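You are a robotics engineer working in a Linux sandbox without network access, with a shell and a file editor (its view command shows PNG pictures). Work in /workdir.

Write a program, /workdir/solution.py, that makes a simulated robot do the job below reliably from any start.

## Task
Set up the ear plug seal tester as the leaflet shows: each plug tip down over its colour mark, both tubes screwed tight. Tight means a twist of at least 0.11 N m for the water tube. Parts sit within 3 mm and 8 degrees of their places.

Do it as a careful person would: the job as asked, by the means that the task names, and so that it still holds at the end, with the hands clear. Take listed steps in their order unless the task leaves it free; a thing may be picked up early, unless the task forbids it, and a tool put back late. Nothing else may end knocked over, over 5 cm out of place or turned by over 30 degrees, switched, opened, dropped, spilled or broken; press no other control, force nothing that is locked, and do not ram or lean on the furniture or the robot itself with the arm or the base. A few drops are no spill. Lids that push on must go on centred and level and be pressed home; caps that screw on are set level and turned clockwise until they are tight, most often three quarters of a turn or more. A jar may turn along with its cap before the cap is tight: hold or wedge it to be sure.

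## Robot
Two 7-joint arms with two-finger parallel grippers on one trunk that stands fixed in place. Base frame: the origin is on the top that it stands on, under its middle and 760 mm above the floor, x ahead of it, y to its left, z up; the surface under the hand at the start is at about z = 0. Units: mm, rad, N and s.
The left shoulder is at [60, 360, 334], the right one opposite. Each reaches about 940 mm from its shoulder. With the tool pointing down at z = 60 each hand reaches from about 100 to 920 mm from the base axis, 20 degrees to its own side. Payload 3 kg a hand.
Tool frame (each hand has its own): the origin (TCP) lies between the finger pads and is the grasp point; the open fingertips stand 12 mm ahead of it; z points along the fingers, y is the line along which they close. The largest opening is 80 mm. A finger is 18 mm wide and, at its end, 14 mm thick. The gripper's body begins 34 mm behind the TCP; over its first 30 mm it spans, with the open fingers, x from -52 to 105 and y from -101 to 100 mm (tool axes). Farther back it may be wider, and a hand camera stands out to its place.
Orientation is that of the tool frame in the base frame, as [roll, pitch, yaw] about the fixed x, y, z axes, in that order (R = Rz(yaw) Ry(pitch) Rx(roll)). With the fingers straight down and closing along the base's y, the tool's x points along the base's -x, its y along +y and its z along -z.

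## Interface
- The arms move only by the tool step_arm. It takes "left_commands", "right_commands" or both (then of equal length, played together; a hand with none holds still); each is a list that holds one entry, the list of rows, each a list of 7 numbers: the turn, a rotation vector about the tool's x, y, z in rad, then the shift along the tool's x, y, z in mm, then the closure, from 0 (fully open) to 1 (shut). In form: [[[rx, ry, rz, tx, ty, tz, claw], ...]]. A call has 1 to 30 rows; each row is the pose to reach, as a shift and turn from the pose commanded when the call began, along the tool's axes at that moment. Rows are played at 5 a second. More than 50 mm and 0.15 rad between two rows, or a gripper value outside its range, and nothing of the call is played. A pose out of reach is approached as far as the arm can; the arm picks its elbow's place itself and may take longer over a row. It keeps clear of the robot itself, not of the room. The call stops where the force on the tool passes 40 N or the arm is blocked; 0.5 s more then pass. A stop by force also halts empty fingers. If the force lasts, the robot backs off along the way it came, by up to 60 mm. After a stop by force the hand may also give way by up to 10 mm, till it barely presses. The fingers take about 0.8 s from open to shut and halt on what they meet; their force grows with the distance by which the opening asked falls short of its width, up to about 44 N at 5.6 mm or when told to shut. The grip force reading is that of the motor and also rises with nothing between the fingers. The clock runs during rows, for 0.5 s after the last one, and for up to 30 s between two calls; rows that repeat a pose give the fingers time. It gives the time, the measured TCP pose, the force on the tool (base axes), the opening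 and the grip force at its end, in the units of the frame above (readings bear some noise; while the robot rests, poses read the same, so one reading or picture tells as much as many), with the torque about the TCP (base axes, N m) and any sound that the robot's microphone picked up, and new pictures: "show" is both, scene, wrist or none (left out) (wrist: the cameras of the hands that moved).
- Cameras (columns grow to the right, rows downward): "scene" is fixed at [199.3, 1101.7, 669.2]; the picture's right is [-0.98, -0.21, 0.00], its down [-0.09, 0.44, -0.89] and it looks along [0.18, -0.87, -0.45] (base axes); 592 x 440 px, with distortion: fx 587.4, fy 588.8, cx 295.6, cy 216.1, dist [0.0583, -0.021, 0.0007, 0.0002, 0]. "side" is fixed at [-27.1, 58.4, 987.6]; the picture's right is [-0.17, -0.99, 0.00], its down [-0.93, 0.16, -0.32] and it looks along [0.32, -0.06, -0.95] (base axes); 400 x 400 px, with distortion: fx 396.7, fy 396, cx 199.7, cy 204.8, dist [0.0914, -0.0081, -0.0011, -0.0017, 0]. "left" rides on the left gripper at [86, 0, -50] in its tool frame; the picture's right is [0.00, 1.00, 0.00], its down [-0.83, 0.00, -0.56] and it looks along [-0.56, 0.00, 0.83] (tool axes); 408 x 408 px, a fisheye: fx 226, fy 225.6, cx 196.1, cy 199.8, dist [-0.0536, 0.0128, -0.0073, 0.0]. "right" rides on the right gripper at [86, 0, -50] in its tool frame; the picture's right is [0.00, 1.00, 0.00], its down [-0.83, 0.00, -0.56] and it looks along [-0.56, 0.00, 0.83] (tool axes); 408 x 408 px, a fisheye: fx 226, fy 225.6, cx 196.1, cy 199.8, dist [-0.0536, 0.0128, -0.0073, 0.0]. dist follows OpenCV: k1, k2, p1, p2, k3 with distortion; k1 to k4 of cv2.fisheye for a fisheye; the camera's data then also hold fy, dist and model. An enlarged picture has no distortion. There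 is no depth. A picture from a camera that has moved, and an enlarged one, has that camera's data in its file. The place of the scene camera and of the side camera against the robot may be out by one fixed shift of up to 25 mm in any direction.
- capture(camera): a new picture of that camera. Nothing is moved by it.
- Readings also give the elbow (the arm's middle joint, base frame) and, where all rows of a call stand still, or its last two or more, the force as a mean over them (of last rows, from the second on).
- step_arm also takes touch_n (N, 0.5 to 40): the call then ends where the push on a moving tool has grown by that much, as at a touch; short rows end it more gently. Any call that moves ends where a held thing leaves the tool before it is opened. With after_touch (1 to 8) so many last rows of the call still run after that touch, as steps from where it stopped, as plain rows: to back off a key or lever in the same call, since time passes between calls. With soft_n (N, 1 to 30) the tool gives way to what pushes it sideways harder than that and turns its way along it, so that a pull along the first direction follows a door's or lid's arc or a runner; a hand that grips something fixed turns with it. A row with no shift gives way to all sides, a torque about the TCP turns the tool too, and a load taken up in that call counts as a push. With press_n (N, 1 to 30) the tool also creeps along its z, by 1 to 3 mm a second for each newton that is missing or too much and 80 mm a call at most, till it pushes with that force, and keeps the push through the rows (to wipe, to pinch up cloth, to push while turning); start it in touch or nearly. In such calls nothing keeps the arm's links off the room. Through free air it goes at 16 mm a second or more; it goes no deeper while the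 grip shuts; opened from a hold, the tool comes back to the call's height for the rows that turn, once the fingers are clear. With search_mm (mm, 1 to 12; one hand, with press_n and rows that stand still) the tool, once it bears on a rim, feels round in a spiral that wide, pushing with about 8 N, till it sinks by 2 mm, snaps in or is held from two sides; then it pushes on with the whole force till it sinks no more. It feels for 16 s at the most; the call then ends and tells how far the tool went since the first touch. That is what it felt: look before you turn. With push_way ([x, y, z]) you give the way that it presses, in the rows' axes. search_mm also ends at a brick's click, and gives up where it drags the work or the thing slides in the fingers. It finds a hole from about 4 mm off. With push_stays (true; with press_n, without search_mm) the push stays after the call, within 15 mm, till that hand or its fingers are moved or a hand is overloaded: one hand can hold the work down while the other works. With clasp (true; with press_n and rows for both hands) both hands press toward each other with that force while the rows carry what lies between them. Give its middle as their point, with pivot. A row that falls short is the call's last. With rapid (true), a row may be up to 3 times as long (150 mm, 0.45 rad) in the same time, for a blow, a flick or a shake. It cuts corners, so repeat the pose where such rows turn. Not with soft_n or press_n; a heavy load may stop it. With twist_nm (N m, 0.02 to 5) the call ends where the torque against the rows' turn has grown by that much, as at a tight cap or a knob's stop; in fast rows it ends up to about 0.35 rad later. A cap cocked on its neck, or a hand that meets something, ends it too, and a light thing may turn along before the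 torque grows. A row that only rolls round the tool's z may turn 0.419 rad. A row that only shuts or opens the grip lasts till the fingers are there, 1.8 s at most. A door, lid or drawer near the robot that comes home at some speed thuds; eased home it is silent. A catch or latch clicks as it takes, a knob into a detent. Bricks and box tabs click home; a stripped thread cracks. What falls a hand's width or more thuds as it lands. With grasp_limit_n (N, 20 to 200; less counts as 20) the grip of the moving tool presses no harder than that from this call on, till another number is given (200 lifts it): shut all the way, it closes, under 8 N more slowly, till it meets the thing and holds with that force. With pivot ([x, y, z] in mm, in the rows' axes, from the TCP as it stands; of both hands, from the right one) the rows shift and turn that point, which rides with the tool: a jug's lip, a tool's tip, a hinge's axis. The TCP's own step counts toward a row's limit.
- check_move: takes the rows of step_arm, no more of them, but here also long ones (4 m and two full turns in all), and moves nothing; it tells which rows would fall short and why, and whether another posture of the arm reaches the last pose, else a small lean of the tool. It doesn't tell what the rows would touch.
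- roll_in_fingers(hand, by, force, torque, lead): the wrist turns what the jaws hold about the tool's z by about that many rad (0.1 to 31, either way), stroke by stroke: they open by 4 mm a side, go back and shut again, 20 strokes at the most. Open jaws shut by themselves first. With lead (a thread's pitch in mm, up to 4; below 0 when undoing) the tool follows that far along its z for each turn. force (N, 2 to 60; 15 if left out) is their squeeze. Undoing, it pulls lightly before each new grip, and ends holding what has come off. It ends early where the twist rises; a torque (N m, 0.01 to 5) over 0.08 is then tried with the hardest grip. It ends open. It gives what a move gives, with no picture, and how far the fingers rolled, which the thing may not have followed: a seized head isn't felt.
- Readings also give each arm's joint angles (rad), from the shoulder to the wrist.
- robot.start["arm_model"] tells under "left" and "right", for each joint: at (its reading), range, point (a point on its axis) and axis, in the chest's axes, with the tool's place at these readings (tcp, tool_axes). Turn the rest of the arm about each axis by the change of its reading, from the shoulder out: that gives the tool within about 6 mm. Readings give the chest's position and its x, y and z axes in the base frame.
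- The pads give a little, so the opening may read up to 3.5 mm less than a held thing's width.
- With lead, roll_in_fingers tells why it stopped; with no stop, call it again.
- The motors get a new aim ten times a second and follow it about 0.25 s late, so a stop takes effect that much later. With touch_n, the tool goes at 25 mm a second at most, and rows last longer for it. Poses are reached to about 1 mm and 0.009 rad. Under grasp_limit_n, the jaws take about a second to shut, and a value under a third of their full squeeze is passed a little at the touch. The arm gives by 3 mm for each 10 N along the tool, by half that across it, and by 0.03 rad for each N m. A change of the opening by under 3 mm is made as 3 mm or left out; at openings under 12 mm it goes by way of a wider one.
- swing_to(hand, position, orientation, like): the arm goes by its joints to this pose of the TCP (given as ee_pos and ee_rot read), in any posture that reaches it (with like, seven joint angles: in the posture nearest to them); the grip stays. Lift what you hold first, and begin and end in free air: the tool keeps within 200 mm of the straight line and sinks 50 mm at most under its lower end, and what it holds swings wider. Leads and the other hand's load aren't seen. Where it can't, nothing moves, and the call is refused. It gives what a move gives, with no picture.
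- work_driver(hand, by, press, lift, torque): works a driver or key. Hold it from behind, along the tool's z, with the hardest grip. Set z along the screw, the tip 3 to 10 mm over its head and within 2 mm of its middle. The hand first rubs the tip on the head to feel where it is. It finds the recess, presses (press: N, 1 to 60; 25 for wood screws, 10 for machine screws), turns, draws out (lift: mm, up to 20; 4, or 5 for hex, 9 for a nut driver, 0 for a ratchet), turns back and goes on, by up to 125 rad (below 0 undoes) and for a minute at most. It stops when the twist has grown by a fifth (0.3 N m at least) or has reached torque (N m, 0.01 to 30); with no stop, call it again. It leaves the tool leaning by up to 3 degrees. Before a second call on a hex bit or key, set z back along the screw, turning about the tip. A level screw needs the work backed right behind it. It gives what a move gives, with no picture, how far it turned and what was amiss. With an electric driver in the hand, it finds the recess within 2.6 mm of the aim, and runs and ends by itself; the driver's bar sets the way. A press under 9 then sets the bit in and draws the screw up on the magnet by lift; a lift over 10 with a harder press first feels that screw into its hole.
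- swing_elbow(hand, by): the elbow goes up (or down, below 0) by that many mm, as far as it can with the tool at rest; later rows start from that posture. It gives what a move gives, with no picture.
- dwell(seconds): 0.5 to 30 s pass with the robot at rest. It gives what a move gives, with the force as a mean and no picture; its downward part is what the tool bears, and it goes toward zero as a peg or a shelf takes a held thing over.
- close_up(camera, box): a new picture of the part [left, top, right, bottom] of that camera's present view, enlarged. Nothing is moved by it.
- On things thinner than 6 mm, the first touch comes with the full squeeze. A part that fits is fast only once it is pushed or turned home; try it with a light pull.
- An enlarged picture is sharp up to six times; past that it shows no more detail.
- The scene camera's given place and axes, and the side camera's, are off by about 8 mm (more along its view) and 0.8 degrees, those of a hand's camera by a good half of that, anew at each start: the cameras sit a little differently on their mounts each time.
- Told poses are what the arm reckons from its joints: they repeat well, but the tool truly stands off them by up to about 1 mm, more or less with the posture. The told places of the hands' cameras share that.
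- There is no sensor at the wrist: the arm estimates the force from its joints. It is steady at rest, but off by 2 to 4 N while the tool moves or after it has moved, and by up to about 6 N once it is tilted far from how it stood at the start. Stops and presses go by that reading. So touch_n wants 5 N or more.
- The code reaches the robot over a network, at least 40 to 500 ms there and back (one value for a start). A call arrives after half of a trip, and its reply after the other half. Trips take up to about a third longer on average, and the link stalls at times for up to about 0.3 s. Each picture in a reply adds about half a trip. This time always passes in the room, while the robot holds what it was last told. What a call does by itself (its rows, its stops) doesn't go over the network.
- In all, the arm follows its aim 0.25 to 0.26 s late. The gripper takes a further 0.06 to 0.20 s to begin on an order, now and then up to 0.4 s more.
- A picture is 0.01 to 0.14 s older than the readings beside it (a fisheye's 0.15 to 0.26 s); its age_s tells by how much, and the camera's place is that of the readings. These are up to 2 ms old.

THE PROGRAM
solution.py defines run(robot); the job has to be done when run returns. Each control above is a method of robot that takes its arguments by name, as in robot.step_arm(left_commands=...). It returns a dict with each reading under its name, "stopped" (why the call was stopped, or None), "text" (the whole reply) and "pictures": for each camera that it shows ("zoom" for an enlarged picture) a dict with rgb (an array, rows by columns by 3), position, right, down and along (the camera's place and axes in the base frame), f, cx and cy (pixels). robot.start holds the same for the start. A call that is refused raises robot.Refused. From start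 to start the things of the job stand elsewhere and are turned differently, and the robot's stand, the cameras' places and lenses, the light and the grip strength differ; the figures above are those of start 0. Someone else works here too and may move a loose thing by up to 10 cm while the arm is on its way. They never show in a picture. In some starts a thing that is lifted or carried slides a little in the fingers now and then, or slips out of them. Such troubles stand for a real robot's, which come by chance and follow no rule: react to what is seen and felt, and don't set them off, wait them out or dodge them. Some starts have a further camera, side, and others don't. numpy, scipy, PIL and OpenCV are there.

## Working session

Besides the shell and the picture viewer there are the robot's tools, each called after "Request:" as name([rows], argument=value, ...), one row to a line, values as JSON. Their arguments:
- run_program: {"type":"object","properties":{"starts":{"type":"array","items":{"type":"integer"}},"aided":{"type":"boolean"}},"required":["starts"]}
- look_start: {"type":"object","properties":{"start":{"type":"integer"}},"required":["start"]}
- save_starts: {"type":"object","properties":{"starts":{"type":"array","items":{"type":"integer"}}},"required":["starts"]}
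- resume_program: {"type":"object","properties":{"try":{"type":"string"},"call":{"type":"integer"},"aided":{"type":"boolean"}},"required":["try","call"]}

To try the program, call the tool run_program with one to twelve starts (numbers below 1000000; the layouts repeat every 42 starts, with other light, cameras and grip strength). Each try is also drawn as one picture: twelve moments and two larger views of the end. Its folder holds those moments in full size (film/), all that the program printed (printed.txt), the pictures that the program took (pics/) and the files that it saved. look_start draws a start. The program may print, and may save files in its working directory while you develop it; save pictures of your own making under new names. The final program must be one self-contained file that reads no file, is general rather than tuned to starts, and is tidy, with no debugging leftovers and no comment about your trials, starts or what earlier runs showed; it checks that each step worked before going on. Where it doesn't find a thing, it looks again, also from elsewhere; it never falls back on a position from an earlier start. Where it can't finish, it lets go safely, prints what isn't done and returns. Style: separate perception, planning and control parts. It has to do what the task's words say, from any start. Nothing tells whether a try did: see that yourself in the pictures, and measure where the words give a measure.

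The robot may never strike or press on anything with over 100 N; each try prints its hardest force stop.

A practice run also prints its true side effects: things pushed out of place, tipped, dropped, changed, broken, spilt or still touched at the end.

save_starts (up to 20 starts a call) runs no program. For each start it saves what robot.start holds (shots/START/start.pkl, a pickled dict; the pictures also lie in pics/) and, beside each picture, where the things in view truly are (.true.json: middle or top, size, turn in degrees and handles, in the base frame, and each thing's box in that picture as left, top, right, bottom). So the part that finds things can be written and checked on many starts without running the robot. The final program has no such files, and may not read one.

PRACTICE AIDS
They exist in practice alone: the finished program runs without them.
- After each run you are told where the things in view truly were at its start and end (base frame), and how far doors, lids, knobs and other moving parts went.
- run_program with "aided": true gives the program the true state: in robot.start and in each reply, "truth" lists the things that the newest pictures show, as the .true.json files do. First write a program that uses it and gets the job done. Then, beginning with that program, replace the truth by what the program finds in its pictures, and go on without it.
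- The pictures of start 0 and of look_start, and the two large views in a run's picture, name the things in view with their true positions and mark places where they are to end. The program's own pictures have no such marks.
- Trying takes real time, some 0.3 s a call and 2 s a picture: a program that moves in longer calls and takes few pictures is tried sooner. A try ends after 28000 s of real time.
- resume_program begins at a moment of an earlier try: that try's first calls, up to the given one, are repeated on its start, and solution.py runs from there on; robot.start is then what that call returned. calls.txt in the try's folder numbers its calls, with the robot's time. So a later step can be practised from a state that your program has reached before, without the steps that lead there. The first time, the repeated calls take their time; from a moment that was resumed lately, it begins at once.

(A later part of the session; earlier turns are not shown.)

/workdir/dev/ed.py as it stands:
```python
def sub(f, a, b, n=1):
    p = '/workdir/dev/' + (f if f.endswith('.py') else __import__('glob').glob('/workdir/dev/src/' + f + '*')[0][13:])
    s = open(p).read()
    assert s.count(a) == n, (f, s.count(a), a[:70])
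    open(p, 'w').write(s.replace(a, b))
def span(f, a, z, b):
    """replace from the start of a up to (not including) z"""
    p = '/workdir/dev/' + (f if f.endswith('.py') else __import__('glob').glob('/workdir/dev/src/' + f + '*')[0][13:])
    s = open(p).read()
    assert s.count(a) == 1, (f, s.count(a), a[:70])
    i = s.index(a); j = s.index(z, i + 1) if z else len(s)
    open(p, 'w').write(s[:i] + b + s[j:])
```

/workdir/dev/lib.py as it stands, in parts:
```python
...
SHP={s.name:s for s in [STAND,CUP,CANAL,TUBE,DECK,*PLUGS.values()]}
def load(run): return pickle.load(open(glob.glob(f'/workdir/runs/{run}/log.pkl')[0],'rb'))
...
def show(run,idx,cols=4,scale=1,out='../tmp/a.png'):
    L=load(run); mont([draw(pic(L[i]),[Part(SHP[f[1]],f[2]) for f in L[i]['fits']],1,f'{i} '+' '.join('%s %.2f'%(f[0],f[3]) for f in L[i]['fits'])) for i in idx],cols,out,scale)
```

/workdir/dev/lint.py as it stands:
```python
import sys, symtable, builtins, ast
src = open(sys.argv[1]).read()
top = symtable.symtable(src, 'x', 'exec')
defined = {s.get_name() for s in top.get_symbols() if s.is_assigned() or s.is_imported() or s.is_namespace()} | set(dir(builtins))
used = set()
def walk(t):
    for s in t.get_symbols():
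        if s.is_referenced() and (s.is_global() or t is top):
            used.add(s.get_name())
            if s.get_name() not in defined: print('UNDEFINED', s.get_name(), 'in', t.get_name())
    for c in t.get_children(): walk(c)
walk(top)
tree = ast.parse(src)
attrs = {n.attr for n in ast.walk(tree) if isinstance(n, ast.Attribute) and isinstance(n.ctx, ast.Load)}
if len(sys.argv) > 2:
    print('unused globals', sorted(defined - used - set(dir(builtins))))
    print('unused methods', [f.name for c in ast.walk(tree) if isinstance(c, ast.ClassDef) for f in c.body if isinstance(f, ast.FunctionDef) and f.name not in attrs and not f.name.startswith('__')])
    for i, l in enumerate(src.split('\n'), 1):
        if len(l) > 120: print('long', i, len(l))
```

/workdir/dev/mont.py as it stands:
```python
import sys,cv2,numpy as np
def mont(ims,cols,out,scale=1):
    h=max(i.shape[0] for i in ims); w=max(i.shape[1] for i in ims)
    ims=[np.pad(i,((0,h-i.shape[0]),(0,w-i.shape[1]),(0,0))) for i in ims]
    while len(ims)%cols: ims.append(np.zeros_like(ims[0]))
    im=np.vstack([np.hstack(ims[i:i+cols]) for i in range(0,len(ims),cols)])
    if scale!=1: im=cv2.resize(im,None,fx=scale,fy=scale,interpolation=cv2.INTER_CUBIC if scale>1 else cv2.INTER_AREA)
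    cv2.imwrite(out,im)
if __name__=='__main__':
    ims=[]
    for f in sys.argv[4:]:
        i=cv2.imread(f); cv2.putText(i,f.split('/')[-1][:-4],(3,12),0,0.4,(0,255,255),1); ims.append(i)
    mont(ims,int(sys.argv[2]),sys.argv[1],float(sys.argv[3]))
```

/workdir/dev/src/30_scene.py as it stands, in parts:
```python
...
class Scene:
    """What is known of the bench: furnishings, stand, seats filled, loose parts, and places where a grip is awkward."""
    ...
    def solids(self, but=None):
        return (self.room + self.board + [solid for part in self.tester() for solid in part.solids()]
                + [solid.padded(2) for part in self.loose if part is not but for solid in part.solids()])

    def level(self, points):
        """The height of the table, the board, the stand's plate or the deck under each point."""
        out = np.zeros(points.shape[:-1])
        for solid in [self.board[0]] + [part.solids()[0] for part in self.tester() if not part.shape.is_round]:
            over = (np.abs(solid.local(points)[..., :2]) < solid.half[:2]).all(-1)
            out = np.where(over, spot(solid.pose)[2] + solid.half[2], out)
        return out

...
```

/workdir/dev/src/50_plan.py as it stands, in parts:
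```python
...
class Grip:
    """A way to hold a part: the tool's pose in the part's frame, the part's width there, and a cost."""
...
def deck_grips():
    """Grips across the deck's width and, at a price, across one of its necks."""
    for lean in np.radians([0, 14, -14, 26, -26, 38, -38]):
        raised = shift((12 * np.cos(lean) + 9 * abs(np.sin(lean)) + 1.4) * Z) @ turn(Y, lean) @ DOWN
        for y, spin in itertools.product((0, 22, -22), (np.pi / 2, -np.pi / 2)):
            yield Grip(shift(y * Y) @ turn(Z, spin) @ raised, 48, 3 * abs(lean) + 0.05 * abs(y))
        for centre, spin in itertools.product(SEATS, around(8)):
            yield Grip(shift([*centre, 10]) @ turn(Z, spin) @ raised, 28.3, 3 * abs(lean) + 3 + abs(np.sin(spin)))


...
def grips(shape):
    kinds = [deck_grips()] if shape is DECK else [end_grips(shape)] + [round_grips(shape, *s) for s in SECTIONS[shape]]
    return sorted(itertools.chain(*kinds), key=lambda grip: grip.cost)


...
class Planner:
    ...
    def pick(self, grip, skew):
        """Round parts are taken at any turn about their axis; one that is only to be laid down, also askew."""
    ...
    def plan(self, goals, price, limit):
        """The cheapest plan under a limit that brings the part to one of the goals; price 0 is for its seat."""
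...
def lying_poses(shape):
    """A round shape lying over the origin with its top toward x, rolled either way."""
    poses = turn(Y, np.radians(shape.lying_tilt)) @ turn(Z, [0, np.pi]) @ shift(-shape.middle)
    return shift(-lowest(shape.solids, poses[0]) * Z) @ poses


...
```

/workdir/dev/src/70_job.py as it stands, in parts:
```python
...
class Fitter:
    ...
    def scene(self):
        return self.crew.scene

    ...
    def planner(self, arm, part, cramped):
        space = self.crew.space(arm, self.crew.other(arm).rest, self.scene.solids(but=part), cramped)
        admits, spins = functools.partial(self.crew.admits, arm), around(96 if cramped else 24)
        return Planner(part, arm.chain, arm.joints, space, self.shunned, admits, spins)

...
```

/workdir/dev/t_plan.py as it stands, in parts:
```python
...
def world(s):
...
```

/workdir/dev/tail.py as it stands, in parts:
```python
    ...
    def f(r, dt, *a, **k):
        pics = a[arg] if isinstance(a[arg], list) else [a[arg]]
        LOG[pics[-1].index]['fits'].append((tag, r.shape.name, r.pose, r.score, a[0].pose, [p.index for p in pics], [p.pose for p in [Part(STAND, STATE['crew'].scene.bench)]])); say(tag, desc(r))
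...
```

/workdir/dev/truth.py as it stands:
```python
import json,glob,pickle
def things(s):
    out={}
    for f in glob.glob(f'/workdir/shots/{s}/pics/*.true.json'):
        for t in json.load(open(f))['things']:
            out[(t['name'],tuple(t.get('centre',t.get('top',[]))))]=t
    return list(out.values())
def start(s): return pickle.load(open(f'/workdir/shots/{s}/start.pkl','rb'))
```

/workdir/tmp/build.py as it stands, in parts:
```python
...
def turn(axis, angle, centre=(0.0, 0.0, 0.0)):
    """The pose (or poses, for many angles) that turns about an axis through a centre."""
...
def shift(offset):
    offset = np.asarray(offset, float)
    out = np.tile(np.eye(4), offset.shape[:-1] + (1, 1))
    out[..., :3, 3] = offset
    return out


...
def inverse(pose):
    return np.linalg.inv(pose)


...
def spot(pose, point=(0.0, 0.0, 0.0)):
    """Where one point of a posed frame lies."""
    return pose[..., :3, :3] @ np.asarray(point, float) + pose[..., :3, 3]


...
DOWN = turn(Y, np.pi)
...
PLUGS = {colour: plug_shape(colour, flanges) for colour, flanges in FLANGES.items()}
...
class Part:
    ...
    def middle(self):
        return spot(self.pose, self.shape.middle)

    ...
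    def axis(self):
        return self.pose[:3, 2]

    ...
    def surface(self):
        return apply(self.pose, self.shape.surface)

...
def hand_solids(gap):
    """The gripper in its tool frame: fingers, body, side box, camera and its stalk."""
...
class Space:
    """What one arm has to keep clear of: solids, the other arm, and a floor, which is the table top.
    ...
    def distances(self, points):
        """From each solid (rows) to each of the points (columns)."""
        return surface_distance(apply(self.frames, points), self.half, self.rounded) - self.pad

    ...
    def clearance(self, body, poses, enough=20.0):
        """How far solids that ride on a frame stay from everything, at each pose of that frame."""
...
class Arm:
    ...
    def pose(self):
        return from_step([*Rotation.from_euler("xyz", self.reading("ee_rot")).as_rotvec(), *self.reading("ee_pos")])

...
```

```bash
cd /workdir/dev; cat src/10_shapes.py src/15_seats.py src/60_arm.py; sed -n 1,80p src/40_kin.py
```

```text
# ======================================================================================
# The parts of the tester
# ======================================================================================

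def circle(radius, z, centre=(0.0, 0.0), count=32, printed=False):
    """Edge samples of a level circle: point, tangent and, for a printed line, the way it faces."""
    out = heading(around(count))
    return np.stack([np.array([*centre, z]) + radius * out, np.cross(Z, out), printed * out], 1)


def oblong(half, corner, z, spacing, centre=(0.0, 0.0)):
    """Edge samples of the straight sides of a level rectangle with rounded corners."""
    samples = []
    for out, run, (offset, length) in ((X, Y, half), (-X, Y, half), (Y, X, half[::-1]), (-Y, X, half[::-1])):
        for way in np.linspace(corner - length, length - corner, 1 + int(2 * (length - corner) / spacing)):
            samples.append([np.array([*centre, z]) + offset * out + way * run, run, 0 * out])
    return np.array(samples)


def wall(low, high, count, centre=(0.0, 0.0)):
    """Samples of the two outlines of a cone between two (z, radius) pairs: centre, radius, slope, side."""
    slope = (high[1] - low[1]) / (high[0] - low[0])
    levels = np.linspace(low, high, 2 * count + 1)[1::2]
    return np.array([[*centre, z, radius, slope, side] for z, radius in levels for side in (-1, 1)])


def dots(radius, z, centre=(0.0, 0.0), count=8):
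    return circle(radius, z, centre, count)[:, 0]


DARK, RED = (-0.6, -0.6, -0.6), (1.0, -1.0, 0.0)


class Shape:
    """A kind of part as the cameras see it. Its frame's origin is under its middle and z points up.

    `grain` is the step of a search for it, and `sure` the rating from which a picture is taken to show it.
    """

    def __init__(self, name, rims, walls, opaque, colours, solids, grain, sure=0.36, lying_tilt=90.0, ink=DARK):
        self.name, self.rims, self.walls = name, np.concatenate(rims), np.concatenate(walls)
        self.opaque, self.solids, self.grain, self.sure, self.lying_tilt = opaque, solids, grain, sure, lying_tilt
        self.colours = {colour: np.concatenate(points) for colour, points in colours.items()}
        self.surface = np.concatenate([solid.points() for solid in solids])
        self.height = self.surface[:, 2].max()
        self.middle = self.height / 2 * Z
        self.radius = norm(self.surface[:, :2]).max()
        self.inks = np.outer(np.r_[self.rims[:, 2].any(1), np.zeros(len(self.walls))], ink)
        self.is_round = all(solid.rounded for solid in solids)

    def edges(self, eye):
        """Points and tangents of the edges, and how plainly each shows from the eye (or from many eyes)."""
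        eye = eye[..., None, :]
        centre, (radius, slope, side) = self.walls[:, :3], self.walls[:, 3:].T
        x, y, z = np.moveaxis(eye - centre, -1, 0)
        cosine = (radius + slope * z) / (np.hypot(x, y) + 1e-9)
        out = heading(np.arctan2(y, x) + side * np.arccos(np.clip(cosine, -1, 1)))
        rim, run, facing = (self.rims[:, i] + 0 * eye for i in range(3))
        points = np.concatenate([rim, centre + radius[:, None] * out], -2)
        tangents = np.concatenate([run, Z + slope[:, None] * out], -2)
        seen = np.concatenate([np.sum(facing * unit(eye - rim), -1) >= 0.3 * norm(facing), np.abs(cosine) < 1], -1)
        for solid in self.opaque:
            seen &= ~solid.cuts(eye, points)
        return points, tangents, seen * np.sin(angle_between(tangents, eye - points))


SEATS = [(0.0, 34.0), (0.0, -34.0)]
POSTS = [(0.0, 74.0), (0.0, -74.0)]
MARKS = [(-34.0, 34.0), (-34.0, -34.0)]
PLATE_TOP, RECESS_FLOOR, SHOULDER, PIN_TOP = 13.0, 9.0, 58.0, 76.0
THREAD_PITCH = 2.0

STAND = Shape(
    "stand",
    rims=[oblong((45.2, 95.1), 9, 11.5, 12, (-3, 0))]
    + [circle(5.9, PLATE_TOP, c, 16) for c in MARKS] + [oblong((8.1, 17.1), 3, PLATE_TOP, 4, c) for c in MARKS]
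    + [circle(19.6, 11.4, c, 16) for c in SEATS] + [circle(6.5, SHOULDER - 1, c, 12) for c in POSTS],
    walls=[wall((20, 6.5), (56, 6.5), 4, c) for c in POSTS] + [wall((60, 3), (73, 3), 4, c) for c in POSTS],
    opaque=[drum(r, (0, z), c) for c in POSTS for r, z in ((6.3, SHOULDER - 1.2), (2.8, PIN_TOP - 1))],
    colours={"white": [dots(2, PLATE_TOP, (x, y + d), 4) for x, y in MARKS for d in (-11.5, 11.5)]},
    solids=[block((-48, 42), (-95, 95), (0, PLATE_TOP))]
    + [drum(r, (0, z), c) for c in POSTS for r, z in ((6.5, SHOULDER), (3, PIN_TOP))],
    grain=2.5)

DECK = Shape(
    "deck",
    rims=[oblong((24.05, 86.05), 8, z, 9) for z in (0.8, 9.7)] + [circle(3.2, 10, c, 12) for c in POSTS]
    + [circle(r, z, c, 20) for c in SEATS for r, z in ((10.15, 20), (14.05, 20), (14.1, 11.2))],
    walls=[wall((11, 14.15), (19, 14.15), 2, c) for c in SEATS],
    opaque=[block((-23.95, 23.95), (-85.95, 85.95), (0.9, 9.6))] + [drum(13.9, (9, 19.9), c) for c in SEATS],
    colours={"blue": [dots(12.2, 19, c) for c in SEATS],
             "white": [dots(12, 10, (0, y), 4) for y in (-68, 0, 68)]},
    solids=[block((-24, 24), (-86, 86), (0, 10))] + [drum(14.3, (10, 20), c) for c in SEATS],
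    grain=2.5)

CUP = Shape(
    "drip cup",
    rims=[circle(18, 0.4), circle(18, 40), circle(16.6, 40, count=16), circle(16.6, 2.8, count=16)]
    + [circle(18.2, z, count=24, printed=True) for z in (12, 20, 28)],
    walls=[wall((0, 18), (40, 18), 12)],
    opaque=[], colours={}, solids=[drum(18, (0, 40))], grain=1.3, ink=RED)

CUP_FLOOR = Shape("cup floor", [circle(16.6, 2.9, count=64)], [np.zeros((0, 6))], [], {}, CUP.solids, CUP.grain)

TUBE = Shape(
    "water tube",
    rims=[circle(19.35, 0.1), circle(19.3, 15.9), circle(16.95, 74), circle(14.5, 74, count=16)]
    + [circle(17.15, z, count=20, printed=True) for z in (44, 54, 64)],
    walls=[wall((0, 19.4), (16, 19.4), 5), wall((17, 16.9), (74, 16.9), 14)],
    opaque=[drum(19.2, (0.2, 15.8))],
    colours={"blue": [dots(17.5, z) for z in (4, 12)]},
    solids=[drum(19.4, (0, 16)), drum(17, (16, 74))], grain=1.8, lying_tilt=92.3)

CANAL = Shape(
    "ear canal",
    rims=[circle(9.95, 0.75, count=24), circle(13, 20.1), circle(12.95, 29.4), circle(7.8, 30, count=20)],
    walls=[wall((1, 10), (20, 10), 8), wall((20, 13), (29.3, 13), 4)],
    opaque=[drum(9.9, (0.8, 21)), drum(12.9, (20.15, 29.35)), drum(12.2, (21, 29.9))],
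    colours={"peach": [dots(7, 4), dots(8, 14), dots(10.5, 23), dots(10.5, 29)]},
    solids=[drum(10, (0, 20), spacing=7), drum(13, (20, 30), spacing=7)], grain=1.2, sure=0.45, lying_tilt=83.0)


def plug_shape(colour, flanges):
    """An ear plug, tip down: its flanges, each from one (z, radius) pair to another, and its stem."""
    cores = [drum(radius - 0.15, (z, high[0] - 0.1))
             for low, high in flanges for z, radius in np.linspace(low, high, 5)[1::2]]
    return Shape(
        f"{colour} plug",
        rims=[circle(2.3, 0.1, count=12), circle(3.15, 29.3, count=16), circle(2.4, 30, count=12)]
        + [circle(radius, z, count=int(4 * radius)) for _, (z, radius) in flanges],
        walls=[wall(low, high, 3) for low, high in flanges]
        + [wall((16, 2.7), (20, 2.7), 3), wall((20.5, 3.1), (29.3, 3.1), 5)],
        opaque=[drum(2.2, (0.2, 29.9)), drum(2.9, (20.5, 29.2))] + cores,
        colours={colour: [dots(r, z, count=4) for r, z in ((1.5, 2), (3, 8), (4.5, 12.5), (1, 19), (1.5, 28))]},
        solids=[drum(r, z, spacing=5) for r, z in ((3.2, (0, 5)), (4.6, (5, 11)), (6.2, (11, 14)), (3.2, (14, 30)))],
        grain=0.7, sure=0.44, lying_tilt=79.0)


FLANGES = {"yellow": [((0.5, 2.7), (4.5, 4.2)), ((5.2, 3.6), (9.1, 5.25)), ((9.8, 4.5), (13.7, 6.2))],
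           "black": [((0.5, 2.8), (7, 4.75)), ((7.5, 4.0), (13.8, 6.2))]}
PLUGS = {colour: plug_shape(colour, flanges) for colour, flanges in FLANGES.items()}


@dataclass(eq=False)
class Seat:
    """A part's place in the stand's frame, how far it goes in, how hard it is pressed, and its thread's length."""
    shape: Shape
    pose: np.ndarray
    depth: float
    force: float
    thread: float = 0.0


def leaflet_steps(mark_colours):
    """The seats in the leaflet's order, given the colour of the mark by each of the two stations."""
    return ([Seat(CUP, shift([*c, RECESS_FLOOR]), PLATE_TOP - RECESS_FLOOR, 6) for c in SEATS]
            + [Seat(DECK, shift(SHOULDER * Z), PIN_TOP - SHOULDER, 12)]
            + [Seat(CANAL, shift([*c, SHOULDER]), 20, 8) for c in SEATS]
            + [Seat(PLUGS[colour], shift([*c, SHOULDER + 13]), 17, 8) for c, colour in zip(SEATS, mark_colours)]
            + [Seat(TUBE, shift([*c, SHOULDER + 10]), 33, 5, thread=6) for c in SEATS])


# ======================================================================================
# Control
# ======================================================================================

TIGHT = 0.11  # N m that a water tube has to bear
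SNUG = 0.2  # growth of the torque, in N m, that ends a stroke
PROOF_STEPS, PROOF_TURN = 8, 0.08  # the most steps of one proof of tightness, and the turn of each
MOST_TRIES = 16  # moves and setbacks for one seat
SEARCH_CENTRE = (280.0, 20.0)  # where the cameras begin to look for the stand
# Camera places round the stand, as x, y and yaw for the left hand; those of the right hand are mirrored.
STATIONS = [(20, 215, 0.0), (150, 150, -1.5), (-20, 40, -2.8), (170, 330, 1.2), (-40, -200, -1.5)]


class Setback(Exception):
    """A step has not worked out."""


class Refusal(Setback):
    """The robot has refused a call, and nothing has moved."""


class Link:
    """The connection to the robot, and its latest readings."""

    def __init__(self, robot):
        self.robot, self.readings = robot, dict(robot.start)

    def call(self, control, **arguments):
        try:
            reply = getattr(self.robot, control)(**arguments)
        except self.robot.Refused as refusal:
            raise Refusal(f"{control} was refused: {refusal}") from refusal
        self.readings.update({name: value for name, value in reply.items() if value is not None})
        return reply


class Arm:
    """One arm with its gripper and camera. What it holds is kept as a part posed in the tool frame."""

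    def __init__(self, link, side):
        start = link.robot.start
        self.link, self.side, self.sign = link, side, 1 if side == "left" else -1
        self.chain = Chain(start["arm_model"][side], shift(start["chest position"]))
        self.lens, self.mount, self.cast, self.dazzled = start["pictures"][side], MOUNT, 0.0, False
        self.closure, self.held, self.held_gap = 0.0, None, 0.0
        postures = self.chain.postures(shift([300, 390 * self.sign, 580]) @ DOWN)
        self.rest = postures[self.chain.strain(postures).argmin()]

    def reading(self, name):
        return np.array(self.link.readings[f"{self.side}_{name}"], float)

    @property
    def pose(self):
        return from_step([*Rotation.from_euler("xyz", self.reading("ee_rot")).as_rotvec(), *self.reading("ee_pos")])

    @property
    def joints(self):
        return self.reading("joint angles")

    @property
    def gap(self):
        return float(self.reading("finger_gap"))

    def body(self):
        return hand_solids(self.gap) + (self.held.solids() if self.held else [])

    def load(self):
        """The held part, posed in the base frame."""
        return Part(self.held.shape, self.pose @ self.held.pose)

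    def command(self, control, **arguments):
        """Whether a call ran to its end without being stopped."""
        stopped = self.link.call(control, **arguments)["stopped"]
        if self.held and self.gap < 0.5 * self.held_gap:
            name, self.held = self.held.shape.name, None
            raise Setback(f"the {name} slipped out of the fingers")
        return not stopped

    def rows(self, steps, closure):
        return {f"{self.side}_commands": [[[*map(float, step), float(closure)] for step in steps]]}

    def play(self, steps, **options):
        return self.command("step_arm", **self.rows(steps, self.closure), **options)

    def can_reach(self, pose, gap):
        """Whether the robot knows of a posture for a pose."""
        rows = self.rows([to_step(inverse(self.pose) @ pose)], 1 - gap / 80)
        return "no clear posture" not in self.link.call("check_move", **rows)["text"]

    def trace(self, poses):
        """Goes through poses that lie close together; returns whether it got there without a stop."""
        for stretch in np.array_split(poses, 1 + len(poses) // 25):
            steps = [to_step(inverse(self.pose) @ pose) for pose in stretch]
            if "fall short" in self.link.call("check_move", **self.rows(steps, self.closure))["text"]:
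                raise Refusal("the arm would fall short")
            if not self.play(steps):
                return False
        return True

    def move(self, pose, pace=20.0, **options):
        """Goes straight to a pose, so many mm a row; returns whether it got there without a stop."""
        step = to_step(inverse(self.pose) @ pose)
        count = int(np.clip(np.ceil(max(norm(step[:3]) / 0.1, norm(step[3:]) / pace)), 1, 28))
        return self.play(np.outer(np.r_[1:count + 1, count, count] / count, step), **options)

    def rise(self, height, **options):
        return self.move(shift(height * Z) @ self.pose, **options)

    def swing(self, joints, pose=None):
        """Goes by the joints to a posture; where the robot will not, the tool is led along the same path."""
        pose = self.chain.tool(joints) if pose is None else pose
        try:
            return self.command("swing_to", hand=self.side, position=spot(pose).tolist(), like=joints.tolist(),
                                orientation=Rotation.from_matrix(pose[:3, :3]).as_euler("xyz").tolist())
        except Refusal:
            path = np.linspace(self.joints, joints, 2 + int(norm(joints - self.joints) / 0.04))
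            return self.trace(np.r_[self.chain.tool(path[1:]), pose[None]])

    def roll_range(self):
        """How far the tool can roll about its z from where it is: back (below 0) and on."""
        sense = np.sign(self.chain.axes[6] @ self.chain.tool_at[:3, 2])
        return np.sort(sense * (self.chain.limits[6] - self.joints[6])) + [0.15, -0.2]

    def open(self, gap):
        self.closure, self.held = float(np.clip(1 - gap / 80, 0, 1)), None
        self.play(np.zeros((2, 6)))

    def shut(self, width, force, excess=0.0):
        """Closes the fingers; returns whether they have met a thing of the given width, or wider by an excess."""
        self.closure = 1.0
        self.play(np.zeros((2, 6)), grasp_limit_n=force)
        return width - 3.8 < self.gap < width + 1.4 + excess

    def hold(self, part, grasp):
        """Takes note of a part that was gripped at a point, which the fingers have drawn to their middle."""
        centred = shift(-spot(inverse(self.pose), grasp) * Y) @ inverse(self.pose)
        self.held, self.held_gap = Part(part.shape, centred @ part.pose), self.gap

    def press(self, force, rows=8, **options):
        """Pushes straight down with a force, then takes the load off again; returns the pose under load."""
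        self.play(np.zeros((rows, 6)), press_n=force, push_way=(-self.pose[2, :3]).tolist(), **options)
        loaded = self.pose
        self.rise(0.3 * np.clip(self.reading("wrist_force")[2] - 1, 0, force))
        return loaded

    def look(self, points, blinds=()):
        """An enlarged picture that takes in the given points."""
        tool, lens = self.pose, self.lens
        x, y, z = apply(inverse(tool @ self.mount), points).T
        angle = np.arctan2(np.hypot(x, y), z)
        radius = angle * np.polyval([*lens["dist"][::-1], 1], np.minimum(angle, 1.3) ** 2)
        uv = unit(np.c_[x, y]) * radius[:, None] * [lens["f"], lens["fy"]] + [lens["cx"], lens["cy"]]
        size = np.array(lens["rgb"].shape[1::-1])
        uv = np.clip(uv, 0, size)
        half = np.maximum(np.ptp(uv, axis=0) / 2, size / 12)
        centre = np.clip((uv.min(0) + uv.max(0)) / 2, half, size - half)
        box = np.r_[centre - half, centre + half].round().astype(int).tolist()
        zoom = self.link.call("close_up", camera=self.side, box=box)["pictures"]["zoom"]
        blinds = [solid.moved(tool) for solid in hand_solids(self.gap)[:5]] + list(blinds)
        return Picture(zoom["rgb"], tool @ self.mount, zoom["f"], (zoom["cx"], zoom["cy"]), blinds, self.cast)

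    def look_round(self, point, radius, blinds=()):
        return self.look(point + radius * heading(around(4)), blinds)

    def look_at(self, part, margin, blinds=()):
        outward = part.surface() - part.middle
        return self.look(part.surface() + margin * (unit(outward) + np.sign(outward) / 2), blinds)


# ======================================================================================
# Planning
# ======================================================================================

SELF_CLEARANCE = 28.0


def hand_solids(gap):
    """The gripper in its tool frame: fingers, body, side box, camera and its stalk."""
    solids = []
    for side in (-1, 1):
        solids.append(block((-9, 9), side * (gap / 2 + np.array([0, 14])), (-10, 12), spacing=6))
        solids.append(block((-10.5, 10.5), side * (gap / 2 + np.array([7, 24])), (-35, -8)))
    return solids + [
        block((-22, 22), (-102, 102), (-150, -34), spacing=24, pad=2),
        block((-53, -22), (-18, 18), (-84, -35), spacing=18, pad=2),
        Solid(shift([88, 0, -67]) @ turn(Y, -0.6), [15, 15, 14], spacing=15, pad=3),
        block((22, 80), (-8, 8), (-100, -66), spacing=35, pad=2)]


class Space:
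    """What one arm has to keep clear of: solids, the other arm, and a floor, which is the table top.

    The hand keeps further off the other arm than the links do, as the robot demands.
    """

    def __init__(self, solids, other_arm=(), floor=0.0):
        self.floor = floor
        self.solids = solids + [solid.padded(SELF_CLEARANCE) for solid in other_arm]
        self.leeway = SELF_CLEARANCE * (np.arange(len(self.solids)) >= len(solids))[:, None]
        self.frames = inverse(np.array([solid.pose for solid in self.solids]))
        self.half, self.rounded, self.pad = (np.array([[getattr(solid, name)] for solid in self.solids])
                                             for name in ("half", "rounded", "pad"))

    def distances(self, points):
        """From each solid (rows) to each of the points (columns)."""
        return surface_distance(apply(self.frames, points), self.half, self.rounded) - self.pad

    def distance(self, points):
        """How far points on the arm's links stay from everything."""
        gaps = self.distances(points.reshape(-1, 3)) + self.leeway
        return np.minimum(gaps.min(0).reshape(points.shape[:-1]), points[..., 2] - self.floor)

    def clearance(self, body, poses, enough=20.0):
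        """How far solids that ride on a frame stay from everything, at each pose of that frame."""
        out, back = np.full(len(poses), enough), inverse(poses)
        for piece in body:
            points = apply(poses, piece.points())
            out = np.minimum(out, points[..., 2].min(1) - piece.pad - self.floor)
            close = self.distances(spot(poses, spot(piece.pose))) < norm(piece.half) + piece.pad + enough
            for index in np.flatnonzero(close.any(1)):
                solid, which = self.solids[index], close[index] & (out > -8)
                if which.any():
                    gaps = solid.distance(points[which]).min(1) - piece.pad
                    if np.median(solid.half) < 30 and gaps.min() < 30:
                        gaps = np.minimum(gaps, piece.distance(apply(back[which], solid.points())).min(1) - solid.pad)
                    out[which] = np.minimum(out[which], gaps)
        return out


def signed_angle(axis, a, b):
    return np.arctan2(np.cross(a, b) @ axis, np.sum(a * b, -1) - (a @ axis) * (b @ axis))


def two_turns(first, second, a, b, branch):
    """Angles about two square axes, the second applied first, that take direction a to b."""
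    a, b = np.broadcast_arrays(unit(a), unit(b))
    u, v = b @ first, a @ second
    rest = 1 - u * u - v * v
    w = branch * np.sqrt(np.where(rest > 0, rest, np.nan))
    between = np.stack([u, v, w], -1) @ np.array([first, second, np.cross(first, second)])
    return signed_angle(first, between, b), signed_angle(second, a, between)


class Chain:
    """One arm's kinematics and the balls that cover its links."""

    def __init__(self, model, chest):
```

```bash
cd /workdir/dev; cat t_plan.py; python3 - <<'E'
from lib import *
L=load('041_start266005'); f=L[100]['fits'][0]; p=Part(SHP[f[1]],f[2]); print(p.middle,p.axis,np.degrees(np.arctan2(p.axis[1],p.axis[0])), f[6])
show('041_start266005',[100],1)
E
```

```text
from lib import *
from truth import *
from multiprocessing import Pool
SH={'drip cup':CUP,'model ear canal':CANAL,'test ear plug':PLUGS['yellow'],'tester deck':DECK,'water tube':TUBE}
def world(s):
    rng=np.random.default_rng(s); T=things(s)
    class R: pass
    R.start=start(s); F=Fitter(R); F.seats=leaflet_steps(['yellow','yellow'])
    lf=[t for t in T if t['name']=='tester leaflet'][0]['centre']; c=[297-50*(lf[0]<535),50*(lf[1]>160),9.]; sc=F.crew.scene=Scene(shift(c))
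    for t in T:
        if t['name'] in SH:
            sh=SH[t['name']]; tl=np.radians(t['tilt'])
            R=turn(Z,np.radians(t['yaw']+90))@turn(Y,tl) if sh is DECK else turn(Z,rng.normal(0,.12)+(np.sign(t['centre'][1]-c[1])*np.pi/2 if abs(t['centre'][1]-c[1])>345 else np.pi*(t['centre'][0]<c[0])))@turn(Y,tl)
            if sh is DECK and (R[0,2]>0)!=(t['centre'][0]>c[0]): R=turn(Z,np.pi)@R
            P=shift(t['centre']-spot(R,sh.middle))@R; S=apply(P,sh.surface); low=(S[:,2]-sc.level(S)).min()
            sc.loose.append(Part(sh,shift(max(0,-low)*Z)@P))
    for a in F.crew.arms: a.link.readings[a.side+'_joint angles']=a.rest
    F.crew.admits=lambda *a:True
    return F
def routes(F,arm,p,pl):
    out='';arm.link.readings[arm.side+'_finger_gap']=pl.pick.opening
    q=arm.chain.follow(pl.pick.joints,raised(pl.pick.near,arm.body(),45))
    if q is None or F.crew.router(arm).route(arm.rest,q) is None: out+=' NOWAY1'
    arm.held=Part(p.shape,inverse(pl.grip.pose))
    a=arm.chain.follow(pl.pick.joints,raised(pl.pick.pose,arm.body(),12)); b=arm.chain.follow(pl.place.joints,raised(shift(25*Z)@pl.place.pose,arm.body(),25))
    if a is None or b is None or F.crew.router(arm).route(a,b) is None: out+=' NOWAY2'
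    arm.held=None; return out
def job(s):
    F=world(s); sc=F.scene; out=[]
    for seat in F.seats:
        ps=[p for p in sc.loose if p.shape is seat.shape]; txt=''; t0=time.time(); hard=False
        for k in range(4 if ps else 0):
            try: arm,p,pl=F.plan(ps,seat,F.crew.arms)
            except Setback: txt+=f' {ps[0].middle.round()} NONE'; hard=True; sc.loose.remove(ps[0]); break
            sc.loose.remove(p); r=routes(F,arm,p,pl)
            txt+=(f' {p.middle.round()} t{tilt(p):.0f}' if not k else '')+f" {arm.side[0]}{'F' if pl.final else 'U' if pl.goal[2,2]>.5 else 'L'}{pl.cost:.1f}"+r
            hard|=bool(r) or pl.cost>(6 if pl.final else 9 if pl.goal[2,2]>.5 else 14) or k>2
            if pl.final: break
            ps=[Part(p.shape,pl.goal)]; sc.loose+=ps
        if hard: out.append(f'{s} {seat.shape.name}{txt} {time.time()-t0:.0f}s')
        sc.filled.append(seat)
    return out
if __name__=='__main__':
    for o in Pool(2).imap(job,[int(a) for a in sys.argv[1:]] or range(42)):
        for l in o: print(l,flush=True)
    print('done')
[364.85 -23.92  15.83] [-0.1   0.98  0.19] 96.06714892382365 [array([[  1.  ,   0.  ,  -0.  , 297.03],
       [ -0.  ,   1.  ,   0.  ,  -0.45],
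       [  0.  ,  -0.  ,   1.  ,   9.  ],
       [  0.  ,   0.  ,   0.  ,   1.  ]])]
```

```bash
cd /workdir/dev; cat > t_near.py <<'E'
from t_plan import *
def case(n):
    rng=np.random.default_rng(n); s=n%42; F=world(s); sc=F.scene; k=int(rng.choice([0,1,3,4,5,6,5,6,7,8])); seat=F.seats[k]
    for st in F.seats[:k+1]:
        ps=[p for p in sc.loose if p.shape is st.shape]
        if not ps: return None
        p=ps[0]; sc.loose.remove(p)
    sc.filled=F.seats[:k]; sh=seat.shape; sp=Space([x for x in sc.solids() if x is not sc.board[0]])
    for _ in range(500):
        c=spot(sc.stand)+rng.uniform(-1,1,3)*[110,150,0]; c[2]=sc.level(c)
        P=shift(c+0.1*Z)@turn(Z,rng.uniform(-3.14,3.14))@lying_poses(sh)[0]; q=Part(sh,P)
        if np.ptp(sc.level(q.surface()))>1: continue
        if sp.distances(q.surface()).min()>-1: sc.loose.append(q); return F,q,seat
def job(n):
    c=case(n)
    if not c: return ''
    F,q,seat=c; d=f'{n} {len(F.scene.filled)} {q.shape.name} {(q.middle-spot(F.scene.stand)).round()} h{np.degrees(np.arctan2(q.axis[1],q.axis[0])):.0f}'
    t0=time.time()
    try: arm,p,pl=F.plan([q],seat,F.crew.arms); F.scene.loose.remove(q); return d+' %.1f %.0fs'%(pl.cost,time.time()-t0)
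    except Setback: return d+' NONE %.0fs'%(time.time()-t0)
if __name__=='__main__':
    for n in [int(a) for a in sys.argv[1:]] or range(70): print(job(n),flush=True)
E
timeout 560 python3 t_near.py > ../tmp/near0.txt; cat ../tmp/near0.txt | grep -v '^$'
```

```text
0 7 water tube [91. 32. 18.] h16 11.2 4s
1 5 yellow plug [  99. -107.    7.] h-68 15.9 13s
2 7 water tube [93. -9. 18.] h-141 12.3 4s
3 7 water tube [104. -60.  18.] h141 12.0 3s
4 6 yellow plug [  2. 143.   7.] h39 7.6 3s
5 5 yellow plug [68.  5.  7.] h-161 16.9 11s
6 5 yellow plug [105.  98.   7.] h-163 12.9 2s
7 8 water tube [87. 83. 18.] h-72 13.6 5s
8 6 yellow plug [107. -54.   7.] h133 14.7 4s
9 5 yellow plug [ 91. 108.   7.] h-170 14.0 4s
10 6 yellow plug [-64.  99.   7.] h5 17.6 9s
11 1 drip cup [  94. -129.   18.] h161 13.0 7s
12 5 yellow plug [ 98. -93.   7.] h-54 14.2 6s
13 7 water tube [98. 34. 18.] h148 11.5 4s
14 1 drip cup [ 33. 141.  18.] h-13 12.4 5s
15 8 water tube [105.  84.  18.] h20 11.5 2s
16 6 yellow plug [ -15. -122.    7.] h44 26.5 54s
17 6 yellow plug [-75.  17.   7.] h-103 24.7 16s
18 7 water tube [ 85. 134.  18.] h86 6.9 1s
19 6 yellow plug [ 94. -68.   7.] h-68 15.5 7s
20 7 water tube [ 95. -90.  18.] h-52 6.7 1s
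21 4 ear canal [106. -23.  12.] h165 16.1 21s
22 6 yellow plug [ -66. -123.    7.] h-15 15.4 9s
23 0 drip cup [ 78. -89.  18.] h78 8.1 2s
24 4 ear canal [ 15. 112.  12.] h87 5.7 5s
25 6 yellow plug [-110.  -85.   -2.] h-179 7.8 1s
26 7 water tube [ 77. -49.  18.] h-93 6.6 1s
27 0 drip cup [  64. -147.   18.] h-74 14.3 16s
28 5 yellow plug [85. 80.  7.] h-162 15.2 8s
29 8 water tube [79. 39. 18.] h123 14.2 5s
30 1 drip cup [  21. -122.   18.] h-24 12.4 2s
31 6 yellow plug [-64. -23.   7.] h-77 NONE 26s
32 7 water tube [ 91. -27.  18.] h-32 11.4 2s
33 7 water tube [67. 99. 18.] h-84 11.7 3s
34 0 drip cup [ 82. -77.  18.] h-6 11.1 2s
35 1 drip cup [ -9. 131.  18.] h-145 13.2 6s
36 4 ear canal [-22. 118.  12.] h66 5.6 5s
37 1 drip cup [  36. -129.   18.] h-65 10.7 5s
38 3 ear canal [ 69. -11.  12.] h13 16.4 65s
39 8 water tube [105.  88.  18.] h127 14.2 9s
40 6 yellow plug [ 43. 133.   7.] h69 7.3 4s
41 5 yellow plug [  59. -112.    7.] h126 16.1 7s
42 0 drip cup [105.  78.  18.] h-134 7.9 3s
43 6 yellow plug [-11. 137.   7.] h-80 15.8 13s
44 5 yellow plug [  79. -101.    7.] h64 15.7 8s
45 8 water tube [  6. 139.  18.] h112 6.2 4s
46 6 yellow plug [ 55. 114.   7.] h106 7.3 4s
47 0 drip cup [71. 33. 18.] h-68 13.5 6s
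48 1 drip cup [80. 27. 18.] h98 13.1 5s
49 0 drip cup [ 48. 130.  18.] h-173 12.9 6s
50 6 yellow plug [  32. -130.    7.] h-35 7.3 2s
51 4 ear canal [ -2. 123.  12.] h-125 13.1 5s
52 8 water tube [103. -31.  18.] h-92 14.1 4s
53 6 yellow plug [  45. -126.    7.] h-45 7.3 2s
54 4 ear canal [   4. -126.   12.] h-149 12.8 5s
55 8 water tube [ 82. -84.  18.] h-3 11.2 2s
56 4 ear canal [ -53. -141.   12.] h136 15.2 11s
57 0 drip cup [ 65. 138.  18.] h10 11.6 3s
58 6 yellow plug [ 84. -77.   7.] h124 24.8 31s
59 6 yellow plug [  72. -115.    7.] h-113 26.0 39s
60 1 drip cup [ 11. 140.  18.] h-38 12.7 3s
61 5 yellow plug [60. 51.  7.] h-24 7.6 1s
62 5 yellow plug [55. 84.  7.] h70 7.4 1s
63 5 yellow plug [108. -91.   7.] h-108 14.9 4s
64 6 yellow plug [   5. -130.    7.] h129 15.6 5s
65 1 drip cup [  4. -38.  31.] h159 8.9 2s
66 8 water tube [  42. -128.   18.] h-10 4.9 1s
67 6 yellow plug [ 91. -83.   7.] h114 17.2 7s
68 5 yellow plug [77. 52.  7.] h171 15.7 7s
```

```bash
cd /workdir/dev; cat ed.py; grep -n "def end_grips" -A8 src/50_plan.py; ps aux | grep python | head
```

```text
def sub(f, a, b, n=1):
    p = '/workdir/dev/' + (f if f.endswith('.py') else __import__('glob').glob('/workdir/dev/src/' + f + '*')[0][13:])
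    s = open(p).read()
    assert s.count(a) == n, (f, s.count(a), a[:70])
    open(p, 'w').write(s.replace(a, b))
def span(f, a, z, b):
    """replace from the start of a up to (not including) z"""
    p = '/workdir/dev/' + (f if f.endswith('.py') else __import__('glob').glob('/workdir/dev/src/' + f + '*')[0][13:])
    s = open(p).read()
    assert s.count(a) == 1, (f, s.count(a), a[:70])
    i = s.index(a); j = s.index(z, i + 1) if z else len(s)
    open(p, 'w').write(s[:i] + b + s[j:])
35:def end_grips(shape):
36-    """Grips on both ends of a round part that lies on its side."""
37-    lying = lying_poses(shape)[0]
38-    for spin, aside in itertools.product((np.pi / 2, -np.pi / 2), (0, 4, -4, 7, -7)):
39-        tool = shift([0, aside, max(2 * shape.radius - 5, 13.5)]) @ DOWN @ turn(Z, spin)
40-        yield Grip(inverse(lying) @ tool, shape.height, 4.5 + 0.1 * aside ** 2 + 2 * (shape in PLUGS.values()))
41-
42-
43-def deck_grips():
agent    13269  0.0  0.0   4320  2636 ?        S    18:46   0:00 grep python
```

```bash
cd /workdir/dev; cat > t_one.py <<'E'
from t_plan import *
L=load('041_start266005'); f=L[100]['fits'][0]; q=Part(SHP[f[1]],f[2],f[3])
F=world(266005%42); sc=F.crew.scene=Scene(f[6][0]); sc.filled=F.seats[:5]; seat=F.seats[5]; sc.loose=[q]
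for cr in (False,True):
  for arm in F.crew.arms:
    pl=F.planner(arm,q,cr); n=0
    for g in grips(q.shape):
        for sk in (0,.35,-.35,.65,-.65):
            if g.width<29: continue
            a=pl.pick(g,sk)
            if a: print(cr,arm.side,g.width,g.cost,sk,a.cost,spot(a.pose),a.pose[:3,2],a.opening)
t0=time.time()
try: r=F.plan([q],seat,F.crew.arms); print(r[0].side,r[2].cost,r[2].grip.width,spot(r[2].pick.pose),r[2].pick.pose[:3,2],spot(r[2].goal))
except Setback as e: print(e)
print(time.time()-t0)
E
timeout 500 python3 t_one.py
```

```text
no yellow plug was found within reach
39.03489708900452
```

```bash
cd /workdir/dev; cat > t_one2.py <<'E'
from t_plan import *
L=load('041_start266005'); f=L[100]['fits'][0]; q=Part(SHP[f[1]],f[2],f[3])
F=world(266005%42); sc=F.crew.scene=Scene(f[6][0]); sc.filled=F.seats[:5]; seat=F.seats[5]; sc.loose=[q]
arm=F.crew.arms[1]; pl=F.planner(arm,q,True); sp=pl.space
h=np.arctan2(q.axis[1],q.axis[0]); base=shift([*q.middle[:2],9])@turn(Z,h)
for spin in (np.pi/2,-np.pi/2):
  for lean in (-.5,-.35,-.25,-.15,0,.15,.25,.35,.5):
    T=base@shift((12*np.cos(lean)+9*abs(np.sin(lean))+1.5)*Z)@DOWN@turn(Z,spin)@turn(Y,lean)
    print('%.1f %.2f'%(spin,lean),spot(T),T[:3,2],np.array([sp.clearance([s],T[None])[0] for s in hand_solids(38)]), spot(inverse(T),q.middle))
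E
timeout 500 python3 t_one2.py
```

```text
1.6 -0.50 [364.85 -23.92  25.35] [ 0.48  0.05 -0.88] [  1.5   16.54   1.5    9.84 -17.76  20.    -2.76  -8.98] [ 4.56 -0.    8.35]
1.6 -0.35 [364.85 -23.92  24.86] [ 0.34  0.04 -0.94] [ 1.5  17.47  1.5  11.03 -9.77 20.   -3.27 -8.98] [ 3.1  -0.    8.48]
1.6 -0.25 [364.85 -23.92  24.35] [ 0.25  0.03 -0.97] [ 1.5  18.18  1.5  11.84 -4.35 20.   -9.48 -8.24] [2.11 0.   8.26]
1.6 -0.15 [364.85 -23.92  23.71] [ 0.15  0.02 -0.99] [  1.5   18.92   1.5   12.63   0.79  20.   -13.9   -8.24] [ 1.18 -0.    7.79]
1.6 0.00 [364.85 -23.92  22.5 ] [-0.  0. -1.] [  1.5   20.     1.5   13.75   9.05  20.   -12.01  -8.03] [ 0.   -0.    6.67]
1.6 0.15 [364.85 -23.92  23.71] [-0.15 -0.02 -0.99] [  1.5   20.     1.5   16.49  15.14  20.   -12.73  -0.15] [-1.18 -0.    7.79]
1.6 0.25 [364.85 -23.92  24.35] [-0.25 -0.03 -0.97] [ 1.5  20.    1.5  18.24 18.53 20.   -6.12  7.38] [-2.11 -0.    8.26]
1.6 0.35 [364.85 -23.92  24.86] [-0.34 -0.04 -0.94] [ 1.5  19.77  1.5  19.77 20.   20.    0.7  15.32] [-3.1  -0.    8.48]
1.6 0.50 [364.85 -23.92  25.35] [-0.48 -0.05 -0.88] [ 1.5  18.33  1.5  18.33 20.   19.65 10.91 20.  ] [-4.56 -0.    8.35]
-1.6 -0.50 [364.85 -23.92  25.35] [-0.48 -0.05 -0.88] [ 1.5  18.33  1.5  18.33 20.   11.14 -2.89 17.02] [4.56 0.   8.35]
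-1.6 -0.35 [364.85 -23.92  24.86] [-0.34 -0.04 -0.94] [ 1.5  19.77  1.5  19.77 20.    2.35 -0.87 20.  ] [3.1  0.   8.48]
-1.6 -0.25 [364.85 -23.92  24.35] [-0.25 -0.03 -0.97] [ 1.5  18.24  1.5  20.   18.53 -2.53  8.09 20.  ] [2.11 0.   8.26]
-1.6 -0.15 [364.85 -23.92  23.71] [-0.15 -0.02 -0.99] [ 1.5  16.49  1.5  20.   15.14 -4.13 17.83 20.  ] [1.18 0.   7.79]
-1.6 0.00 [364.85 -23.92  22.5 ] [-0.  0. -1.] [  1.5   13.75   1.5   20.     9.05 -11.6   20.    20.  ] [-0.    0.    6.67]
-1.6 0.15 [364.85 -23.92  23.71] [ 0.15  0.02 -0.99] [ 1.5  12.63  1.5  18.92  0.79 -8.6  20.   20.  ] [-1.18  0.    7.79]
-1.6 0.25 [364.85 -23.92  24.35] [ 0.25  0.03 -0.97] [  1.5   11.84   1.5   18.18  -4.35 -12.14  20.    20.  ] [-2.11  0.    8.26]
-1.6 0.35 [364.85 -23.92  24.86] [ 0.34  0.04 -0.94] [  1.5   11.03   1.5   17.47  -9.77 -15.51  20.    20.  ] [-3.1   0.    8.48]
-1.6 0.50 [364.85 -23.92  25.35] [ 0.48  0.05 -0.88] [  1.5    9.84   1.5   16.54 -17.76 -13.75  20.    20.  ] [-4.56  0.    8.35]
```

```bash
cd /workdir/dev; python3 - <<'E'
from ed import *
span('50','def end_grips(shape):','def deck_grips():','''def tip_depth(lean):
    """How far the fingers reach down under the TCP when the hand leans about the line along which they close."""
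    return 12 * np.cos(lean) + 9 * abs(np.sin(lean))


def end_grips(shape):
    """Grips on both ends of a round part that lies on its side: over its middle, aside from it, or leaning."""
    lying, is_plug = lying_poses(shape)[0], shape in PLUGS.values()
    stances = [(aside, 0) for aside in (0, 4, -4, 7, -7)] + [(0, lean) for lean in (0.3, -0.3, 0.5, -0.5) if is_plug]
    for spin, (aside, lean) in itertools.product((np.pi / 2, -np.pi / 2), stances):
        tool = shift([0, aside, max(2 * shape.radius - 5, tip_depth(lean) + 1.5)]) @ DOWN @ turn(Z, spin)
        yield Grip(inverse(lying) @ tool @ turn(Y, lean), shape.height,
                   4.5 + 0.1 * aside ** 2 + 8 * abs(lean) + 2 * is_plug)


''')
sub('50','shift((12 * np.cos(lean) + 9 * abs(np.sin(lean)) + 1.4) * Z)','shift((tip_depth(lean) + 1.4) * Z)')
E
timeout 280 python3 t_one.py; timeout 280 python3 t_near.py 16 17 31 58 59
```

```text
False left 30.0 10.5 0 1.98822118032623 [364.85 -23.92  25.33] [-0.48 -0.05 -0.88] 48.0
False left 30.0 10.5 -0.35 1.9475280228969376 [364.23 -23.88  25.33] [-0.47  0.12 -0.88] 60.15700335675674
False right 30.0 10.5 0 1.9534090131970805 [364.85 -23.92  25.33] [-0.48 -0.05 -0.88] 48.0
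False right 30.0 10.5 -0.35 1.9956031555462088 [364.23 -23.88  25.33] [-0.47  0.12 -0.88] 60.15700335675674
True left 30.0 8.9 0 2.1368469580189537 [365.41 -23.86  24.59] [-0.35 -0.04 -0.93] 48.0
True left 30.0 8.9 -0.35 2.1052108756466423 [364.83 -24.01  24.59] [-0.35  0.08 -0.93] 60.15700335675674
True left 30.0 10.5 0 1.4023278172706863 [366.06 -23.77  25.25] [-0.58 -0.08 -0.81] 48.0
True left 30.0 10.5 -0.35 1.3751584286705063 [365.42 -24.16  25.25] [-0.57  0.13 -0.81] 60.15700335675674
True right 30.0 8.9 0 2.1061631651762123 [365.41 -23.86  24.59] [-0.35 -0.04 -0.93] 48.0
True right 30.0 8.9 -0.35 2.1488187010779947 [364.83 -24.01  24.59] [-0.35  0.08 -0.93] 60.15700335675674
True right 30.0 10.5 0 1.3540308052625134 [366.06 -23.77  25.25] [-0.58 -0.08 -0.81] 48.0
True right 30.0 10.5 -0.35 1.412978584907941 [365.42 -24.16  25.25] [-0.57  0.13 -0.81] 60.15700335675674
left 21.607551001238143 30.0 [364.85 -23.92  25.33] [-0.48 -0.05 -0.88] [ 347.62 -144.42   12.99]
14.13827896118164
16 6 yellow plug [ -15. -122.    7.] h44 26.5 50s
17 6 yellow plug [-75.  17.   7.] h-103 20.4 16s
31 6 yellow plug [-64. -23.   7.] h-77 NONE 53s
58 6 yellow plug [ 84. -77.   7.] h124 24.8 48s
59 6 yellow plug [  72. -115.    7.] h-113 23.3 13s
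```

```bash
cd /workdir; cat dev/src/*.py > solution.py; python3 dev/lint.py /workdir/solution.py 1; python3 -c "import solution; print('ok')"; grep -n "truth\|pickle\|open(" solution.py | head; wc -l solution.py; cp solution.py dev/final_v3.py; ls runs | tail -3
```

```text
unused globals ['plug_shape', 'run']
unused methods []
ok
1482:    def open(self, gap):
1568:            arm.open(arm.gap + 12)
1808:            arm.open(plan.pick.opening)
1815:                arm.open(plan.pick.opening)
1896:        arm.open(44)
1922:        arm.open(44)
1928:            arm.open(arm.gap + 4.5)
1930:        arm.open(approach.opening)
2041 solution.py
041_start810056
041_start817546
041_start838933
```

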